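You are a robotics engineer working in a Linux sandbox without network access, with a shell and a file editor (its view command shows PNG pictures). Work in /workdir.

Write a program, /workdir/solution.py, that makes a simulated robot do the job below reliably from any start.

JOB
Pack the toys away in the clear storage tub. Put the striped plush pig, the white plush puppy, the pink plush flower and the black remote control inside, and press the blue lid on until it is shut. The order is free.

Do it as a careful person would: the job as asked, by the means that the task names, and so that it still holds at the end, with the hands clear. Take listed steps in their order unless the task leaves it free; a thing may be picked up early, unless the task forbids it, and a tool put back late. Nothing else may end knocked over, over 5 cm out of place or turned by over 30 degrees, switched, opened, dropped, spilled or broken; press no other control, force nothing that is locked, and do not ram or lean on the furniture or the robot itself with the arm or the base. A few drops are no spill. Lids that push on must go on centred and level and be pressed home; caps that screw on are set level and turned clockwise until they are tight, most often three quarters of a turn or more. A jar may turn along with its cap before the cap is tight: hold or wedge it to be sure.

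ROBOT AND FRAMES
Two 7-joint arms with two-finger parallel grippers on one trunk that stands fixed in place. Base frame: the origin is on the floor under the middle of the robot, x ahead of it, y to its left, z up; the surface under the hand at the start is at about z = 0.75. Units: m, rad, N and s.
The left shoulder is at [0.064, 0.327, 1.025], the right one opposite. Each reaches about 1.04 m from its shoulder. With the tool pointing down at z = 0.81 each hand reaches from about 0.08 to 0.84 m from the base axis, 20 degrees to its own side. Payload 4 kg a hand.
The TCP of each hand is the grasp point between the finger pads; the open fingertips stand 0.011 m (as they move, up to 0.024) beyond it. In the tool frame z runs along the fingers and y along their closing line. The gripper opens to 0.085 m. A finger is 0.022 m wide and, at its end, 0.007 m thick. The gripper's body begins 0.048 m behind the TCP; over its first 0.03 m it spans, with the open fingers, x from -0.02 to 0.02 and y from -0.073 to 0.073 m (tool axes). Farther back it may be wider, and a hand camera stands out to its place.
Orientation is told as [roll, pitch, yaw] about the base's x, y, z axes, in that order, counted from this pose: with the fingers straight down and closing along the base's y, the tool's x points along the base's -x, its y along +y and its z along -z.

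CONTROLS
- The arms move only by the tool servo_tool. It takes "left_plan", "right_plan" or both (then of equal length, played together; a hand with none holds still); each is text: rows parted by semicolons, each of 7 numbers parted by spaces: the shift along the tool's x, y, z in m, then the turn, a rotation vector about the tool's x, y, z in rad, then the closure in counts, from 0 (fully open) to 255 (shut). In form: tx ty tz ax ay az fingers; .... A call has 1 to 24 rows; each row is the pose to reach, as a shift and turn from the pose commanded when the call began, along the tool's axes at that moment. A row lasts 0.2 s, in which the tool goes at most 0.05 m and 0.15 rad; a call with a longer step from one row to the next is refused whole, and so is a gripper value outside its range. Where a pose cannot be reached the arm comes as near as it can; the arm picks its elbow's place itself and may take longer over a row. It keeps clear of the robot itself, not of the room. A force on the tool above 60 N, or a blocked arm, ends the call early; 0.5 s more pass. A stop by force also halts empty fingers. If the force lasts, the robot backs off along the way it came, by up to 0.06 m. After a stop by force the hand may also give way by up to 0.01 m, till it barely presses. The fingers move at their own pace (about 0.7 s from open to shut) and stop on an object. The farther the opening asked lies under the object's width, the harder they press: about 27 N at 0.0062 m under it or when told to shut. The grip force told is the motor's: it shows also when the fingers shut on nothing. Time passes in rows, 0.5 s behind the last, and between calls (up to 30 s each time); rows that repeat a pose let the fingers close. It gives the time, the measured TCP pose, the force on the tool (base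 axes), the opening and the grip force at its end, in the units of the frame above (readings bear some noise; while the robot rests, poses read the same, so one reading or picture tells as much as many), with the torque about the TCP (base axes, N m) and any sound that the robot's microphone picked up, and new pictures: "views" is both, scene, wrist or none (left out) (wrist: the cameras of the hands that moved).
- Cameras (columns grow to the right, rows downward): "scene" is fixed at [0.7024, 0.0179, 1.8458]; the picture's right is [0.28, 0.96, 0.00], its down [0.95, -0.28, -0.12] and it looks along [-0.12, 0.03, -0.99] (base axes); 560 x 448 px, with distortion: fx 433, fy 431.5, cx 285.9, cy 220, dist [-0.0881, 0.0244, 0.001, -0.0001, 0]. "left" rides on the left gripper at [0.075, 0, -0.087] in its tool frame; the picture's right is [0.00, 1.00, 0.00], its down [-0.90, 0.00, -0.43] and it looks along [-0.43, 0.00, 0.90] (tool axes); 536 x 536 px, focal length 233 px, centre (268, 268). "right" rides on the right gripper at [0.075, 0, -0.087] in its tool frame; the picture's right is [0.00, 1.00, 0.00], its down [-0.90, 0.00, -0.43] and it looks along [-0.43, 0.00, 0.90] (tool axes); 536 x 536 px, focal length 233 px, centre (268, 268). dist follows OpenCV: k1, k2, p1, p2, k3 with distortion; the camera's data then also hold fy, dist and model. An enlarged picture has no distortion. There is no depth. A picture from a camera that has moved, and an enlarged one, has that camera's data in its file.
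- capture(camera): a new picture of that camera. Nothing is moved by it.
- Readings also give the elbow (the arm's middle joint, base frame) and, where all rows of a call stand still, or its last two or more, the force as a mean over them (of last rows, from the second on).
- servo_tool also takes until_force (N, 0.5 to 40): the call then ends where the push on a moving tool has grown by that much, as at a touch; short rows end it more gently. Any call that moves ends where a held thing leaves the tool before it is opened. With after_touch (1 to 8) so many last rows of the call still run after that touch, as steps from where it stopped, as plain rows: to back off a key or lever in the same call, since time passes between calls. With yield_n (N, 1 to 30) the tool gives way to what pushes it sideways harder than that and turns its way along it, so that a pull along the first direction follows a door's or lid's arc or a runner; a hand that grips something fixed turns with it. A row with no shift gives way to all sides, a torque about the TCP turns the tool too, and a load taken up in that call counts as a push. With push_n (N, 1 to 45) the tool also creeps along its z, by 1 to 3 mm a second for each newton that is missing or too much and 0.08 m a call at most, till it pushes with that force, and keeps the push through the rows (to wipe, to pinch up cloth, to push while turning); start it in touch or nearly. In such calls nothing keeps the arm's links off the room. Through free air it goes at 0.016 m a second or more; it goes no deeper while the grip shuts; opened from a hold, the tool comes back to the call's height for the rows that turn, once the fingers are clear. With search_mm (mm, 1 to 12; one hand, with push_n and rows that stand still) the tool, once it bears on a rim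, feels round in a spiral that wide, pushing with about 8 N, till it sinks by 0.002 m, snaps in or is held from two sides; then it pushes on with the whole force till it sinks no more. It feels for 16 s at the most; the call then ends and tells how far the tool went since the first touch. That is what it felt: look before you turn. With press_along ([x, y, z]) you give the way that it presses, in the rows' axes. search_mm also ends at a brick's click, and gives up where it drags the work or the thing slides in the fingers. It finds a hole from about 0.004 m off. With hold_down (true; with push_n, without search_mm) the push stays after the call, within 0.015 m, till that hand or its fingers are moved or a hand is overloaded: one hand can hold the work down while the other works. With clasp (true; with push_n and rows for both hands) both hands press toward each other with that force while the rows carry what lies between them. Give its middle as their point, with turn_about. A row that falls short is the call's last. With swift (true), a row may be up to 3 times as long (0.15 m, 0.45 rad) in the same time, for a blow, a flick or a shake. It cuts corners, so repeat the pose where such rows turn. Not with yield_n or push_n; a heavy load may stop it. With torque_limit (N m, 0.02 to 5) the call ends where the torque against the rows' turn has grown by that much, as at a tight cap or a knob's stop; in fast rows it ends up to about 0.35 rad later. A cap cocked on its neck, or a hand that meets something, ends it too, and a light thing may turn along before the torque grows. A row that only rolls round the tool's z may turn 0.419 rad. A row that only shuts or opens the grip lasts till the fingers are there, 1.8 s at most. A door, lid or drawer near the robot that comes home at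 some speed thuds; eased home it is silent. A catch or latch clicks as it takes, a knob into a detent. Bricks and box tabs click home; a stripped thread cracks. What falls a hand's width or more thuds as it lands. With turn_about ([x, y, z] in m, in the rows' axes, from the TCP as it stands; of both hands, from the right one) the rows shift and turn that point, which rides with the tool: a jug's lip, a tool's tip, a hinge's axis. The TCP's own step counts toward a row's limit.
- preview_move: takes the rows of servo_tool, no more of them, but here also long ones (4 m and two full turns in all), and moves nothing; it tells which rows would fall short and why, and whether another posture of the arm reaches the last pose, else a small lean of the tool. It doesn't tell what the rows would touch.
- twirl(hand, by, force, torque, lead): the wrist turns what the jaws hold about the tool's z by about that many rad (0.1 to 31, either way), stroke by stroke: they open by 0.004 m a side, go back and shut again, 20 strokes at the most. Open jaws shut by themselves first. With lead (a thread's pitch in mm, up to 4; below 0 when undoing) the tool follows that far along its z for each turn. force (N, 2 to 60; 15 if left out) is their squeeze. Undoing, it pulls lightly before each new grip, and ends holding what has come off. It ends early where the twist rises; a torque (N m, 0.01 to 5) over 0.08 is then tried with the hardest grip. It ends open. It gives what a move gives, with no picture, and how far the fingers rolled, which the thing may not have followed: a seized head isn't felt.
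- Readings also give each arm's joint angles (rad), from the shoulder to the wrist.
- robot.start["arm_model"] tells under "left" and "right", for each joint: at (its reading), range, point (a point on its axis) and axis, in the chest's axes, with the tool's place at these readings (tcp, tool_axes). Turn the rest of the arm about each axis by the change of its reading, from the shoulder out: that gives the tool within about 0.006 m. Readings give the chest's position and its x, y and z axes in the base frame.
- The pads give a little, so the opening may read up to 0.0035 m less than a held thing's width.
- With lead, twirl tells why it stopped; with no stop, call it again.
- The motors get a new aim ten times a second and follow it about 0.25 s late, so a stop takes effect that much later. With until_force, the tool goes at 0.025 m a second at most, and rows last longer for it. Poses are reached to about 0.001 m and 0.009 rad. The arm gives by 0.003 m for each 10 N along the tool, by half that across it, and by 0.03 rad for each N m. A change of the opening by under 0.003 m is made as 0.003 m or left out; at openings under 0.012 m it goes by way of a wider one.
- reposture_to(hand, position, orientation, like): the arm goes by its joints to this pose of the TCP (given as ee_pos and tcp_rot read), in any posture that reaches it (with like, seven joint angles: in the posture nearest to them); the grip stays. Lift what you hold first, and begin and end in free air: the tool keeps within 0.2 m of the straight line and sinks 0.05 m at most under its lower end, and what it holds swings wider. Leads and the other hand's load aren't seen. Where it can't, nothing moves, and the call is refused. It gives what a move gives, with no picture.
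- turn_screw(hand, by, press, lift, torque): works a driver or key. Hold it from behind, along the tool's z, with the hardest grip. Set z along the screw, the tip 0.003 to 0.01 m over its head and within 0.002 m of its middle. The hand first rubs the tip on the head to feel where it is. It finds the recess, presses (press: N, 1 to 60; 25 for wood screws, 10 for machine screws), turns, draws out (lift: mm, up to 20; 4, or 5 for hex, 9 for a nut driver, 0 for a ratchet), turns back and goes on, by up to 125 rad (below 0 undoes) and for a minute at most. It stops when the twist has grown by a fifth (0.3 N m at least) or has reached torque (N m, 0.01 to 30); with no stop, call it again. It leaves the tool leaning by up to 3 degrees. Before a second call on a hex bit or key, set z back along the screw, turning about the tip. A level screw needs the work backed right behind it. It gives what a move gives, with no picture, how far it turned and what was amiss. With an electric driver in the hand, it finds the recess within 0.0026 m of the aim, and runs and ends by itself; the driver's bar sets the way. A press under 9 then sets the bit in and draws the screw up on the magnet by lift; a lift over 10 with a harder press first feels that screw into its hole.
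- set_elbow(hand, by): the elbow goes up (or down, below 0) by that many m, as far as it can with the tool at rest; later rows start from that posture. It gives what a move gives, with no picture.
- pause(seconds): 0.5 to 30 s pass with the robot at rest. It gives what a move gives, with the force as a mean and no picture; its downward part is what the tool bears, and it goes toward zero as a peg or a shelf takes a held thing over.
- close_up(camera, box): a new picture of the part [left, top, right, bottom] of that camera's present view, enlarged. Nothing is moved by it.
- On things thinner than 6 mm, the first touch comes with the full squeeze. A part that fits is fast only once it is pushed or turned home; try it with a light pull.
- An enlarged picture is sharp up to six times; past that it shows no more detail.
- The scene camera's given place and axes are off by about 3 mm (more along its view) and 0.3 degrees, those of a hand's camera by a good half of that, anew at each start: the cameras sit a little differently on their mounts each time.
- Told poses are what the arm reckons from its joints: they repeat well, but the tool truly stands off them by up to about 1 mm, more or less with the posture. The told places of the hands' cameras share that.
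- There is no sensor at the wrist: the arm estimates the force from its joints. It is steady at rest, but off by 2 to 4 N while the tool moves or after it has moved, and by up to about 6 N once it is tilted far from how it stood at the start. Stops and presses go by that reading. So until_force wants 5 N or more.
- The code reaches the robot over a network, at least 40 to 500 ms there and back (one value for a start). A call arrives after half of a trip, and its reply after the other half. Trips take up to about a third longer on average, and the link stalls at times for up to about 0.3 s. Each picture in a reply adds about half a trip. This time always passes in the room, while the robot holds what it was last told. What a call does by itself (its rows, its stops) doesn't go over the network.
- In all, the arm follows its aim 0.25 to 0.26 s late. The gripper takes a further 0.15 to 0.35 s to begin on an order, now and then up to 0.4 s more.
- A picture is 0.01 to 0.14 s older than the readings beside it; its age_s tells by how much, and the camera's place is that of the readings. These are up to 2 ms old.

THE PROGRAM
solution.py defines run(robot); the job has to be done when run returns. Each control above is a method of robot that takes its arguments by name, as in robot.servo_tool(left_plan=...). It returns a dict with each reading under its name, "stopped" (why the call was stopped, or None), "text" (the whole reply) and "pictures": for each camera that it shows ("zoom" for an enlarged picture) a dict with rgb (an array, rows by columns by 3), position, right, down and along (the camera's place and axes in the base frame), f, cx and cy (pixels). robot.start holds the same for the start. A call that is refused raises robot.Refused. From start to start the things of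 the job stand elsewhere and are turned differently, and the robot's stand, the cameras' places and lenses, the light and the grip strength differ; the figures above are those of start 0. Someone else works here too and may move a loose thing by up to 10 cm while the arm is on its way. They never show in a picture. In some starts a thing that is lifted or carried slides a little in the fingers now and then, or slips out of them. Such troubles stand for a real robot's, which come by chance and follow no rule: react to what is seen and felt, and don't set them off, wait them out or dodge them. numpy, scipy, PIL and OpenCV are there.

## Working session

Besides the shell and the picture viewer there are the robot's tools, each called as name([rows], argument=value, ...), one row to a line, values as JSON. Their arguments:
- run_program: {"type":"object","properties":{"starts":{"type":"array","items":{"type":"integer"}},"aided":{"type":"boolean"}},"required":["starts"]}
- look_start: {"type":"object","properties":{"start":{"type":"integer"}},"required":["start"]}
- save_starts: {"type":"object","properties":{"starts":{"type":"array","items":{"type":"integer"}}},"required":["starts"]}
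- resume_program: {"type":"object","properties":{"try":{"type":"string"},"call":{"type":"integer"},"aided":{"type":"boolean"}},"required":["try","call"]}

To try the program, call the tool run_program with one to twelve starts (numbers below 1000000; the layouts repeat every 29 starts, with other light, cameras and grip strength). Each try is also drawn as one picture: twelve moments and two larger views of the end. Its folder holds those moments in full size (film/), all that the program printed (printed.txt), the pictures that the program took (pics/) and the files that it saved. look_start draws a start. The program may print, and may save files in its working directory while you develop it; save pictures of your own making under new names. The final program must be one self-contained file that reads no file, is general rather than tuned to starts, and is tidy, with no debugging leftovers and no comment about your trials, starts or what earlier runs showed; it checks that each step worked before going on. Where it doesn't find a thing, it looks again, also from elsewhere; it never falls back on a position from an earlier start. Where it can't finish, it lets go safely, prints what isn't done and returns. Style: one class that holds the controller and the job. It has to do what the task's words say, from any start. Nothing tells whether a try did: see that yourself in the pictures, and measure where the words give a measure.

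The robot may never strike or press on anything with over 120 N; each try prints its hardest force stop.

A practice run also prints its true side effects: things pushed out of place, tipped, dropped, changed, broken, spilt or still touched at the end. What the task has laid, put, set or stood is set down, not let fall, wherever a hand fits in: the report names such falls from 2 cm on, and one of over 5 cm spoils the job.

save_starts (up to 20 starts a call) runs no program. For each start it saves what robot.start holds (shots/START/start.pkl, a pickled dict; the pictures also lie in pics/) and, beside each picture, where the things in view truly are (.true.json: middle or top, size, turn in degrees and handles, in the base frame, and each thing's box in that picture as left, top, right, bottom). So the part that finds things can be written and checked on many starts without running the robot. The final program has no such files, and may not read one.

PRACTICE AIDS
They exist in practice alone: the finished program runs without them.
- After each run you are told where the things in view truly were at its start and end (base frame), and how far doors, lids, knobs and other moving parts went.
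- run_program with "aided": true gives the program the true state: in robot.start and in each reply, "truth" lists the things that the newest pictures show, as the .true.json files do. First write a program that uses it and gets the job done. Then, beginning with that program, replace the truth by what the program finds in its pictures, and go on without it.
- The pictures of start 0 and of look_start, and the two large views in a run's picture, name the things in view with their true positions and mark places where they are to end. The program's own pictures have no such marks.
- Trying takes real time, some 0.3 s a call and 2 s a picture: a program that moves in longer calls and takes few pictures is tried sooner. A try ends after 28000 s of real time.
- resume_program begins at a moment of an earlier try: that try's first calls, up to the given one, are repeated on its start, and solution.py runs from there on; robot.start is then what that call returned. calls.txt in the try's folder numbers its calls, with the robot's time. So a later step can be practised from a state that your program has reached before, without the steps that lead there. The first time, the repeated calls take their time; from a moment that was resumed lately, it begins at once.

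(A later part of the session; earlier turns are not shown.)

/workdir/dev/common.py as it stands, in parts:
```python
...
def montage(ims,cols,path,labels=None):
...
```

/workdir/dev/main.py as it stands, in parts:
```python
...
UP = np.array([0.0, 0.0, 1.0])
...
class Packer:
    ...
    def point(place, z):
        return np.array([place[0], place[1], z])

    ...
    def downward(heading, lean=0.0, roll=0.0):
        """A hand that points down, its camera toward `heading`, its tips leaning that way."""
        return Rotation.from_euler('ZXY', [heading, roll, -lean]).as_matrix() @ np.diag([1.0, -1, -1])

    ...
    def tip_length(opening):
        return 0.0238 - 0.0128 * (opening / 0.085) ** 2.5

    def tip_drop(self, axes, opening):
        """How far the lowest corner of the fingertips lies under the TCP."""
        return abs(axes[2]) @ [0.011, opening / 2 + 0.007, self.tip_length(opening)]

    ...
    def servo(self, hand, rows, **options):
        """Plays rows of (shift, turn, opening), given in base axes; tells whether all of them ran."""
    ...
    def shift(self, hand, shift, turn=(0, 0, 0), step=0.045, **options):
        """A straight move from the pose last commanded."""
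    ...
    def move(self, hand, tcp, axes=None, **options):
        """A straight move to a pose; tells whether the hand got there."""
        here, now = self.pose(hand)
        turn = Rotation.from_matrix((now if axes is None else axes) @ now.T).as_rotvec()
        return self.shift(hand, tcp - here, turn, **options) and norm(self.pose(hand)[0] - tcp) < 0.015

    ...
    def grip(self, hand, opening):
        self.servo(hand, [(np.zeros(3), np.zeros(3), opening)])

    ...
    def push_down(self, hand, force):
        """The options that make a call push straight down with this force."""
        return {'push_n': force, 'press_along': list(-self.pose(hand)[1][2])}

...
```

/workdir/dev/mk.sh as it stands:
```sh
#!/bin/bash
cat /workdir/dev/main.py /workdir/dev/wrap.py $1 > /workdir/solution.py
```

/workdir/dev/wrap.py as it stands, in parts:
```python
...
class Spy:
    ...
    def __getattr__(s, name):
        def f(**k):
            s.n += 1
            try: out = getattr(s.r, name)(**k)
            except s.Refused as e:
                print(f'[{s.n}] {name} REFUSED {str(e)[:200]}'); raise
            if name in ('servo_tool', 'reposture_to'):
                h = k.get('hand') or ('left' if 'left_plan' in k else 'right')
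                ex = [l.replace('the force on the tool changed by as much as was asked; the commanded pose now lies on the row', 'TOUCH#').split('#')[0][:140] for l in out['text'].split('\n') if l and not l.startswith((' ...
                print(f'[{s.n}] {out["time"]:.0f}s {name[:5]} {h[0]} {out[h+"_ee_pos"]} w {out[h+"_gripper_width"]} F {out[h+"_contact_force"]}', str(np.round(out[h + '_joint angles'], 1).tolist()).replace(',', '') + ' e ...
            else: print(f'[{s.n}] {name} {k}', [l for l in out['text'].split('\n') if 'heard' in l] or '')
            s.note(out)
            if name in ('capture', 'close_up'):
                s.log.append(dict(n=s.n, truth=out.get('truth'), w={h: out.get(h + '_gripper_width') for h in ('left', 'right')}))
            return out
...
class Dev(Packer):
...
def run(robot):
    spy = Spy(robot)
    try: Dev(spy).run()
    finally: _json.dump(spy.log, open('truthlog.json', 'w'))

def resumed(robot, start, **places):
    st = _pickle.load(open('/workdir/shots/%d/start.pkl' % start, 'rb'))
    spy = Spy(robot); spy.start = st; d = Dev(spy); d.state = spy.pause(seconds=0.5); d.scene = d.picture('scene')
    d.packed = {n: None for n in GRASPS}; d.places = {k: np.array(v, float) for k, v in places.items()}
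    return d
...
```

```bash
cd /workdir; cat > dev/lg.sh <<'E'
#!/bin/bash
# lg.sh RUN FROM TO  (call numbers)
f=/workdir/runs/$1/log.txt; [ -f $f ] || f=/workdir/runs/$1/printed.txt
awk -v a=$2 -v b=$3 '/^\[[0-9]+\]/{n=substr($1,2)+0} n>=a && n<=b' $f | grep -v "capture\|close_up\|${4:-trace\|cand tub\|cand plant\|cand lid}" | sed "s/, 'stops so far[^']*'//; s/\['stops so far[^']*'\]//; s/; the commanded.*//" | cut -c1-${5:-200}
E
chmod +x dev/lg.sh; echo 10; dev/lg.sh 036_start10 4 24; echo 8; dev/lg.sh 036_start8 72 110 | grep -v "w 0.085"
```

```text
10
[4] 19s servo l [0.2005, 0.6999, 1.0997] w 0.0851 F [-1.4, -1.1, 0.5]  
    plan [ 0.426  -0.032   0.7724] head 0.35 lean 0.25 roll 0.00 gap 0.012
[5] 26s repos l [0.3934, -0.044, 0.9421] w 0.0851 F [-1.6, -0.8, 2.2] [1.1 0.5 0.1 1.6 0.2 1.0 -1.4] e1.39 
    cand remote 0.56[ 0.412 -0.038  0.349] 0.24[ 0.39  -0.046  0.349] err mm [-1. -0.] 2.0 deg
    plan [ 0.412  -0.038   0.7724] head -2.79 lean 0.25 roll 0.00 gap 0.011
    plan [ 0.412  -0.038   0.7724] head -2.79 lean 0.25 roll 0.00 gap 0.011
[7] 28s servo l [0.3883, -0.0459, 0.9702] w 0.0851 F [-0.3, -1.5, 1.8]  
[8] 39s repos l [0.4444, -0.0261, 0.9419] w 0.0851 F [-1.5, -1.4, 3.6] [0.6 0.7 -0.1 1.2 -0.1 1.4 2.2] e1.35 
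    cand remote 0.47[ 0.416 -0.038  0.349] 0.30[ 0.396 -0.046  0.349] err mm [ 3. -0.] 2.0 deg
    plan [ 0.416  -0.038   0.7724] head -2.79 lean 0.25 roll 0.00 gap 0.013
[10] 40s servo l [0.4291, -0.033, 0.826] w 0.0652 F [-2.0, -1.2, 2.2]  
    cand remote 0.26[ 0.412 -0.038  3.491] 0.24[ 0.396 -0.044  0.349] err mm [-1. -0.] -178.0 deg
[12] 44s servo l [0.4157, -0.0386, 0.7723] w 0.0652 F [-1.3, -0.9, 4.0]  
[13] 46s servo l [0.4166, -0.0385, 0.7785] w 0.0311 F [-0.8, -0.8, 2.8]  
[14] 48s servo l [0.4546, -0.0237, 0.9904] w 0.0311 F [-1.7, -1.1, 1.4]  
    ~ remote [0.413, -0.038, 0.761] -> [0.452, -0.025, 0.973] yaw 19.0 tilt 0 top None
== stow ['remote', np.float64(0.7785)]
== find_tub []
[15] 55s repos l [0.6382, 0.2956, 1.0003] w 0.0308 F [-1.6, -2.1, -0.1] [0.0 0.4 -0.0 1.6 0.0 0.7 0.0] e1.41 
    ~ remote [0.452, -0.025, 0.973] -> [0.649, 0.295, 0.983] yaw 176.0 tilt 14 top None
[17] 57s servo l [0.787, 0.2537, 0.9612] w 0.0 F [-0.8, -2.2, 2.1]  ['heard: thud', 'stopped in row 4 (left hand): the held thing left the tool
    ~ remote [0.649, 0.295, 0.983] -> [0.774, 0.254, 0.764] yaw 177.0 tilt 0 top None
[18] 58s servo l [0.7943, 0.2476, 0.9] w 0.0 F [-0.3, 0.1, 1.0]  
[19] 60s servo l [0.7801, 0.2571, 0.9695] w 0.0 F [0.3, -0.4, 3.1]  
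== pick ['remote']
[20] 62s servo l [0.7801, 0.2572, 0.9696] w 0.0851 F [0.3, -0.3, 3.0]  
    plan [ 0.416  -0.038   0.7724] head -2.79 lean 0.25 roll 0.00 gap 0.013
[21] 69s repos l [0.4484, -0.0262, 0.9426] w 0.0851 F [-0.3, -1.7, 2.3] [0.5 0.7 -0.1 1.2 -0.1 1.4 2.2] e1.35 
    cand remote 0.08[ 0.372 -0.168  6.109] 0.07[ 0.408 -0.196  1.222] err mm [-402. -422.] 173.0 deg
== survey []
[23] 70s servo l [0.4537, -0.0242, 0.9697] w 0.0851 F [-0.6, -1.9, 1.7]  
[24] 77s repos l [0.1997, 0.6999, 1.0999] w 0.0851 F [-0.8, -2.6, 1.0] [-1.2 0.2 0.1 1.5 -0.0 1.5 0.0] e1.44 
8
[72] 178s servo l [0.648, 0.3684, 0.8627] w 0.0608 F [-1.2, 0.3, -1.0]  
    ~ puppy [0.708, 0.391, 0.801] -> [0.71, 0.388, 0.799] yaw None tilt None top 0.822
[73] 180s servo l [0.6182, 0.3536, 0.9707] w 0.0608 F [0.6, -0.5, -0.2]  
== find_tub []
[74] 183s repos l [0.5357, 0.3598, 1.0003] w 0.0608 F [1.1, -0.8, -0.1] [-0.1 0.2 0.0 1.9 -0.0 0.6 0.0] e1.44 
[76] 188s repos l [0.1995, 0.7003, 1.0996] w 0.0608 F [-0.5, -0.1, -0.9] [-1.2 0.2 0.1 1.5 -0.0 1.5 0.0] e1.44 
    watch tub [0.7002 0.3689 0.4467] err mm [ 2.2 -2.1] -0.4 deg tub [0.6962 0.3682 0.4498]
== find_edges []
   -> [ 0.278 -0.504]
== drag_lid []
    take/turn [ 73. -30.] lay 25.0 bearing 48.0
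[83] 201s servo r [0.7681, -0.3615, 0.9568] w 0.0 F [0.8, 0.3, 1.6] [-0.0 0.9 0.0 0.7 -0.0 1.3 0.0] e1.28 
[84] 203s servo r [0.797, -0.3613, 0.7982] w 0.0 F [1.8, -0.1, 0.9] [-0.0 1.1 0.0 0.8 -0.0 1.0 0.0] e1.21 
[85] 206s servo r [0.7975, -0.3616, 0.7865] w 0.0 F [0.8, -0.2, 1.8] [-0.0 1.1 0.0 0.8 -0.0 1.0 0.0] e1.20 ['stopped in row 8 (right hand): TOUCH']
[86] 207s servo r [0.7977, -0.3616, 0.7865] w 0.0 F [-2.4, -0.4, 11.6] [-0.0 1.1 0.0 0.8 -0.0 1.0 0.0] e1.20 
[87] 213s servo r [0.4136, -0.3693, 0.7865] w 0.0 F [6.1, -0.3, 11.7] [-0.2 0.5 -0.0 2.4 -0.0 0.1 0.1] e1.39 
    ~ lid [0.8, -0.36, 0.755] -> [0.417, -0.368, 0.755] yaw -90.0 tilt 0 top None
[88] 214s servo r [0.409, -0.3692, 0.8202] w 0.0 F [2.3, -0.7, -0.3] [-0.2 0.4 -0.0 2.3 -0.0 0.2 0.1] e1.41 
    ~ lid [0.417, -0.368, 0.755] -> [0.408, -0.368, 0.755] yaw -90.0 tilt 0 top None
    take/turn [ 73. -30.] lay 25.0 bearing 48.0
[93] 222s servo r [0.397, -0.3678, 0.9555] w 0.0 F [0.7, -1.3, 1.0] [-0.2 0.1 -0.0 2.1 0.0 0.9 0.0] e1.44 
[94] 224s servo r [0.4072, -0.3691, 0.7979] w 0.0 F [2.0, 0.0, 1.9] [-0.1 0.5 -0.0 2.3 0.0 0.3 0.0] e1.40 
[95] 226s servo r [0.4072, -0.3697, 0.7858] w 0.0 F [1.3, 0.2, 2.6] [-0.1 0.5 -0.0 2.3 0.0 0.2 0.0] e1.39 ['stopped in row 7 (right hand): TOUCH']
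[96] 228s servo r [0.4071, -0.3697, 0.7858] w 0.0 F [-0.5, 0.2, 11.6] [-0.1 0.5 -0.0 2.3 0.0 0.2 0.0] e1.39 
[97] 230s servo r [0.4057, -0.4639, 0.7855] w 0.0 F [0.6, 7.0, 9.3] [-0.5 0.6 -0.1 2.2 0.1 0.3 0.2] e1.38 
    ~ lid [0.408, -0.368, 0.755] -> [0.409, -0.373, 0.755] yaw -88.0 tilt 0 top None
[98] 231s servo r [0.4046, -0.4665, 0.8212] w 0.0 F [0.6, 0.9, -1.2] [-0.5 0.5 -0.1 2.2 0.1 0.4 0.2] e1.40 
    take/turn [ 73. -30.] lay 25.0 bearing 48.0
[106] 243s servo r [0.393, -0.3729, 0.956] w 0.0 F [1.4, -1.3, 0.3] [-0.2 0.1 -0.0 2.1 0.0 0.9 0.0] e1.44 
[107] 245s servo r [0.4081, -0.3743, 0.7973] w 0.0 F [1.4, -0.7, 0.1] [-0.2 0.5 -0.0 2.3 0.0 0.3 0.0] e1.40 
[108] 247s servo r [0.4086, -0.3742, 0.7859] w 0.0 F [0.7, 0.0, 1.8] [-0.1 0.5 -0.0 2.3 0.0 0.3 0.0] e1.39 ['stopped in row 7 (right hand): TOUCH']
[109] 249s servo r [0.4084, -0.3742, 0.7858] w 0.0 F [-1.1, 0.1, 11.2] [-0.1 0.5 -0.0 2.3 0.0 0.3 0.0] e1.39 
[110] 251s servo r [0.4067, -0.4622, 0.7856] w 0.0 F [0.4, 9.8, 11.9] [-0.5 0.6 -0.1 2.2 0.1 0.3 0.2] e1.38 
```

```bash
cd /workdir; grep -n "60 N" runs/036_start4/printed.txt | head -1 | cut -c1-60; grep -n "== " runs/036_start4/printed.txt | tr '\n' ' '; echo; n=$(grep "60 N" runs/036_start4/printed.txt | head -1 | sed 's/^\[\([0-9]*\)\].*/\1/'); dev/lg.sh 036_start4 $((n-6)) $((n+6))
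```

```text
227:[117] 276s servo r [0.3565, -0.3871, 0.7861] w 0.0 F [-0
1:== survey [] 15:== pick ['remote'] 29:== stow ['remote', np.float64(0.7779)] 30:== find_tub [] 45:== pick ['flower'] 61:== stow ['flower', np.float64(0.7786)] 62:== find_tub [] 80:== pick ['pig'] 94:== stow ['pig', np.float64(0.7786)] 95:== find_tub [] 111:== pick ['puppy'] 127:== stow ['puppy', np.float64(0.778)] 128:== find_tub [] 144:== find_tub [] 154:== find_edges [] 158:== drag_lid [] 259:== take_lid [] 273:== lay_lid [] 302:== slide_lid [] 320:== press_lid [] 
[111] 264s repos r [0.3439, -0.3241, 0.9562] w 0.0851 F [0.0, -1.7, 0.9] [-0.6 0.0 -0.6 2.2 0.0 0.9 0.0] e1.45 
    take/turn [52.  0.] lay 77.0 bearing 57.0
[113] 267s servo r [0.344, -0.3244, 0.9561] w 0.0 F [0.0, -1.7, 0.9] [-0.6 0.0 -0.6 2.2 0.0 0.9 0.0] e1.45 
[114] 269s servo r [0.3577, -0.3203, 0.7977] w 0.0 F [-0.5, -1.5, 0.4] [-0.2 0.5 -0.3 2.4 0.5 0.2 -0.5] e1.40 
[115] 272s servo r [0.3588, -0.3209, 0.7857] w 0.0 F [0.8, -2.1, 1.0] [-0.1 0.5 -0.2 2.4 0.6 0.2 -0.6] e1.40 ['stopped in row 6 (right hand): TOUCH']
[116] 273s servo r [0.3587, -0.3208, 0.7856] w 0.0 F [-0.7, -2.7, 12.3] [-0.1 0.5 -0.2 2.4 0.6 0.2 -0.6] e1.40 
[117] 276s servo r [0.3565, -0.3871, 0.7861] w 0.0 F [-0.4, -0.6, -0.4] [-0.4 0.5 -0.3 2.4 0.6 0.2 -0.4] e1.39 ['stops so far: 1, the hardest at 60 N', 'stopped in row 4 (right hand): the force on the
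    ~ lid [0.361, -0.323, 0.755] -> [0.364, -0.328, 0.755] yaw -92.0 tilt 0 top None
[118] 277s servo r [0.3566, -0.3861, 0.8265] w 0.0 F [0.9, -2.4, -1.1] [-0.6 0.4 -0.5 2.4 0.5 0.4 -0.2] e1.41 
[119] 279s servo r [0.3564, -0.3861, 0.8264] w 0.0851 F [0.5, -2.2, -0.9] [-0.6 0.4 -0.5 2.4 0.5 0.4 -0.2] e1.41 
[120] 281s servo r [0.3451, -0.3876, 0.9699] w 0.0851 F [-0.8, -1.0, 1.1] [-1.0 0.0 -0.8 2.1 -0.0 0.9 0.3] e1.45 
[121] 284s repos r [0.3421, -0.3888, 0.9554] w 0.0851 F [-0.7, -1.5, 1.1] [-0.5 0.0 -0.3 2.2 -0.0 0.9 0.0] e1.45 
[123] 287s servo r [0.3403, -0.3886, 0.9708] w 0.0851 F [-1.6, -1.9, -0.6] [-0.5 -0.0 -0.3 2.1 -0.0 0.9 0.0] e1.45 
```

```bash
cd /workdir/dev; python3 - <<'E'
w=open('wrap.py').read()
w=w.replace("""    spy = Spy(robot)
    try: Dev(spy).run()
    finally: _json.dump(spy.log, open('truthlog.json', 'w'))
""","""    logged(robot, lambda spy: Dev(spy).run())
def logged(robot, job):
    import contextlib, traceback
    spy = Spy(robot)
    with open('log.txt', 'w') as f, contextlib.redirect_stdout(f):
        try: job(spy)
        except Exception: traceback.print_exc(file=f); print('CRASH')
    _json.dump(spy.log, open('truthlog.json', 'w'))
    L = open('log.txt').read().split('\\n')
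    print('picks', sum(l.startswith('== pick') for l in L), 'surveys', sum(l.startswith('== survey') for l in L), 'drags', sum('take/turn' in l for l in L), 'lost', sum('left the tool' in l for l in L), 'short', sum('out of reach' in l for l in L), '|', ' '.join(l for l in L[-4:] if not l.startswith(('[', ' '))))
""")
w=w.replace("""    spy = Spy(robot); spy.start = st;""","""    spy = robot if isinstance(robot, Spy) else Spy(robot); spy.start = st;""")
w=w.replace("""not l.startswith(('left_',""","""not l.startswith(('stops so far', 'hardest press', 'left_',""")
open('wrap.py','w').write(w)
E
cat > r1.py <<'E'
def job(spy):
    d=resumed(spy,8,tub=[0.6962,0.3682,0.4498])
    d.grip('right',0)
    def drag(way,heading,lean,roll=0,force=12,step=0.018):
        spy.capture(camera='right'); t=spy.T['_lid']; c=np.array(t['centre']); way=np.array([*way,0.])
        ax=d.downward(heading,lean,roll); tcp=d.point(c,0.761+d.tip_drop(ax,0))-d.tip_length(0)*d.point(ax[:,2],0)
        d.move('right',tcp+0.04*UP,ax); d.move('right',tcp+0.01*UP,ax); d.shift('right',-0.025*UP,step=0.003,until_force=6)
        d.servo('right',[(np.zeros(3),np.zeros(3),0)]*4,**d.push_down('right',force))
        d.shift('right',way,step=step,**d.push_down('right',force)); F=d.state['right_contact_force']; q=d.state['right_joint angles']; st=d.state['stopped']
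        d.shift('right',0.04*UP); spy.capture(camera='right'); u=spy.T['_lid']
        R.append('way %s head %.1f lean %.2f roll %.2f F %d: moved %s yaw %d F %s q6 %.1f %s'%(way[:2],heading,lean,roll,force,(np.array(u['centre'])-c)[:2],u['yaw']-t['yaw'],F,q[5],(st or '')[:40]))
    drag((0.07,0),0,-0.1)
    drag((0,-0.06),1.57,0.15)
    drag((0,0.06),1.57,0.15)
    drag((0,-0.06),1.57,0.35)
    drag((0,0.06),1.57,0.35)
    drag((0,-0.06),1.57,0.0)
    drag((0,0.06),0,0.0)
    drag((0,-0.06),0,0.0,force=22)
    drag((0.04,0.04),0.785,-0.15)
    drag((-0.04,-0.04),0.785,0.15)
R=[]
def run(robot):
    logged(robot,job); print('\n'.join(R))
E
./mk.sh /workdir/dev/r1.py
```

```text
(no output)
```

resume_program(try="036_start8", call=92, aided=true)

```text
start 8: the program ran to its end; ended at 332 s after 83 calls; force stops 0; side effects: none; picture: runs/037_start8/film.png
truly, at the start (base frame, m): remote control middle [0.469, 0.166, 0.761], turned 34.0 degrees; storage tub top [0.698, 0.371, 0.753], turned -154.0 degrees; striped plush pig middle [0.5, -0.154, 0.776]; storage tub middle [0.698, 0.371, 0.802], turned -154.0 degrees; plush puppy middle [0.84, 0.031, 0.768]; plush flower middle [0.692, -0.099, 0.768]; drive stick middle [0.503, 0.194, 0.787], turned to -0.0 degrees (shut 0.0, open 25.0); light button middle [0.449, 0.13, 0.764], slid to -0.0 (shut 0.0, open 0.003)
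truly, at the end (base frame, m): remote control middle [0.716, 0.326, 0.764], turned 24.0 degrees; storage tub top [0.698, 0.371, 0.753], turned -154.0 degrees; striped plush pig middle [0.692, 0.314, 0.802]; storage tub middle [0.698, 0.371, 0.802], turned -154.0 degrees; plush puppy middle [0.711, 0.388, 0.799]; plush flower middle [0.682, 0.392, 0.77]; tub lid middle [0.486, -0.365, 0.755], turned -71.0 degrees; artificial plant middle [0.683, 0.034, 0.781], turned -129.0 degrees
truly, parts that move: drive stick turns from 0 (shut) to 25 (open) degrees: -0 at the start, -0.1 to 0.1 on the way, 0 at the end; light button slides from 0 (shut) to 3 (open) mm: -0 at the start, -0 to -0 on the way, -0 at the end; front wheels turns from 0 (shut) to 360 (open) degrees: 6 at the start, 6 to 6 on the way, 6 at the end; rear wheels turns from 0 (shut) to 360 (open) degrees: 0 at the start, 0 to 0 on the way, 0 at the end; test button slides from 0 (shut) to 3 (open) mm: -0 at the start, -0 to -0 on the way, -0 at the end; clear pencil case lid turns from 0 (shut) to 115 (open) degrees: -0 at the start, -0 to -0 on the way, -0 at the end; blue pencil case lid turns from 0 (shut) to 115 (open) degrees: -0 at the start, -0 to -0 on the way, -0 at the end; pink box lid turns from 0 (shut) to 115 (open) degrees: -0 at the start, -0 to -0 on the way, -0 at the end
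picks 0 surveys 0 drags 0 lost 0 short 0 | 
way [0.07 0.  ] head 0.0 lean -0.10 roll 0.00 F 12: moved [0.071 0.   ] yaw 0 F [-6.3, 0.4, 11.9] q6 0.7 
way [ 0.   -0.06] head 1.6 lean 0.15 roll 0.00 F 12: moved [ 0.003 -0.005] yaw 0 F [-0.3, 9.3, 11.8] q6 0.7 
way [0.   0.06] head 1.6 lean 0.15 roll 0.00 F 12: moved [0.   0.06] yaw -4 F [1.2, -4.9, 10.8] q6 0.6 
way [ 0.   -0.06] head 1.6 lean 0.35 roll 0.00 F 12: moved [-0.001 -0.055] yaw 15 F [2.5, 8.0, 10.9] q6 0.7 
way [0.   0.06] head 1.6 lean 0.35 roll 0.00 F 12: moved [0.001 0.06 ] yaw -3 F [2.1, -5.2, 11.1] q6 0.6 
way [ 0.   -0.06] head 1.6 lean 0.00 roll 0.00 F 12: moved [ 0.002 -0.056] yaw 5 F [-0.3, 4.6, 11.9] q6 0.6 
way [0.   0.06] head 0.0 lean 0.00 roll 0.00 F 12: moved [0.    0.059] yaw -2 F [0.8, -4.3, 13.2] q6 0.6 
way [ 0.   -0.06] head 0.0 lean 0.00 roll 0.00 F 22: moved [-0.002 -0.059] yaw 6 F [0.7, 5.3, 22.2] q6 0.6 
way [0.04 0.04] head 0.8 lean -0.15 roll 0.00 F 12: moved [0.041 0.038] yaw 3 F [-3.0, -2.8, 12.4] q6 0.9 
way [-0.04 -0.04] head 0.8 lean 0.15 roll 0.00 F 12: moved [-0.037 -0.039] yaw -1 F [4.3, 3.4, 13.1] q6 0.4
```

```bash
cd /workdir; ls runs/036_start8/pics | grep right.png | tr '\n' ' '; ls runs/036_start9/pics | grep "right.png\|zoom.png" | tr '\n' ' '; python3 - <<'E'
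import sys; sys.path.insert(0,'dev')
from common import *
import glob
f=sorted(glob.glob('runs/036_start8/pics/*right.png'))
a=cv2.imread(f[1])[...,::-1]; b=cv2.imread(f[4])[...,::-1]
montage([cv2.resize(i,None,fx=1.3,fy=1.3,interpolation=cv2.INTER_CUBIC) for i in (a,b)],2,'v/a.png')
E
echo; dev/lg.sh 036_start4 117 146 | grep "~ lid\|take/"; echo; for s in 6 9; do dev/lg.sh 036_start$s 72 125 | grep "~ lid\|take/" | head -12; echo; done
```

```text
000_right.png 104_right.png 108_right.png 119_right.png 130_right.png 134_right.png 145_right.png 148_right.png 159_right.png 163_right.png 174_right.png 177_right.png 000_right.png 093_zoom.png 096_right.png 099_right.png 111_right.png 115_zoom.png 124_zoom.png 126_zoom.png 128_zoom.png 135_zoom.png 139_zoom.png 
    ~ lid [0.361, -0.323, 0.755] -> [0.364, -0.328, 0.755] yaw -92.0 tilt 0 top None
    take/turn [51.  0.] lay 77.0 bearing 57.0
    ~ lid [0.364, -0.328, 0.755] -> [0.36, -0.39, 0.755] yaw -89.0 tilt 0 top None
    take/turn [53.  0.] lay 77.0 bearing 57.0
    take/turn [53.  0.] lay 77.0 bearing 57.0
    ~ lid [0.36, -0.39, 0.755] -> [0.36, -0.39, 0.781] yaw -89.0 tilt 2 top None
    ~ lid [0.36, -0.39, 0.781] -> [0.389, -0.29, 0.901] yaw -89.0 tilt 3 top None
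    ~ lid [0.389, -0.29, 0.901] -> [0.6, -0.133, 0.958] yaw -75.0 tilt 2 top None
    ~ lid [0.6, -0.133, 0.958] -> [0.586, 0.451, 0.951] yaw -65.0 tilt 3 top None
    ~ lid [0.586, 0.451, 0.951] -> [0.589, 0.452, 0.865] yaw -65.0 tilt 2 top None

    take/turn [66.  0.] lay 68.0 bearing 53.0
    ~ lid [0.75, -0.31, 0.755] -> [0.364, -0.318, 0.755] yaw -90.0 tilt 0 top None
    ~ lid [0.364, -0.318, 0.755] -> [0.359, -0.317, 0.755] yaw -90.0 tilt 0 top None
    take/turn [66.  0.] lay 68.0 bearing 53.0
    ~ lid [0.359, -0.317, 0.755] -> [0.357, -0.383, 0.755] yaw -90.0 tilt 0 top None
    take/turn [66.  0.] lay 68.0 bearing 53.0
    take/turn [66.  0.] lay 68.0 bearing 53.0
    ~ lid [0.357, -0.383, 0.755] -> [0.356, -0.383, 0.782] yaw -90.0 tilt 2 top None
    ~ lid [0.356, -0.383, 0.782] -> [0.386, -0.283, 0.901] yaw -90.0 tilt 2 top None
    ~ lid [0.386, -0.283, 0.901] -> [0.602, -0.142, 0.957] yaw -92.0 tilt 2 top None
    ~ lid [0.602, -0.142, 0.957] -> [0.605, 0.382, 0.953] yaw -87.0 tilt 2 top None
    ~ lid [0.605, 0.382, 0.953] -> [0.605, 0.382, 0.865] yaw -87.0 tilt 2 top None

    take/turn [52.  0.] lay 58.0 bearing 50.0
    ~ lid [0.8, -0.26, 0.755] -> [0.665, -0.338, 0.755] yaw -88.0 tilt 0 top None
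    ~ lid [0.665, -0.338, 0.755] -> [0.661, -0.341, 0.755] yaw -90.0 tilt 0 top None
    take/turn [52.  0.] lay 58.0 bearing 50.0
    take/turn [52.  0.] lay 58.0 bearing 50.0
    ~ lid [0.661, -0.341, 0.755] -> [0.661, -0.341, 0.78] yaw -90.0 tilt 2 top None
    ~ lid [0.661, -0.341, 0.78] -> [0.691, -0.241, 0.899] yaw -90.0 tilt 2 top None
    ~ lid [0.691, -0.241, 0.899] -> [0.619, -0.145, 0.957] yaw -85.0 tilt 2 top None
    ~ lid [0.619, -0.145, 0.957] -> [0.741, 0.467, 0.953] yaw -84.0 tilt 2 top None
    ~ lid [0.741, 0.467, 0.953] -> [0.742, 0.467, 0.865] yaw -84.0 tilt 2 top None
    ~ lid [0.742, 0.467, 0.865] -> [0.743, 0.475, 0.86] yaw -85.0 tilt 0 top None
    ~ lid [0.743, 0.475, 0.86] -> [0.74, 0.471, 0.859] yaw -84.0 tilt 0 top None
```

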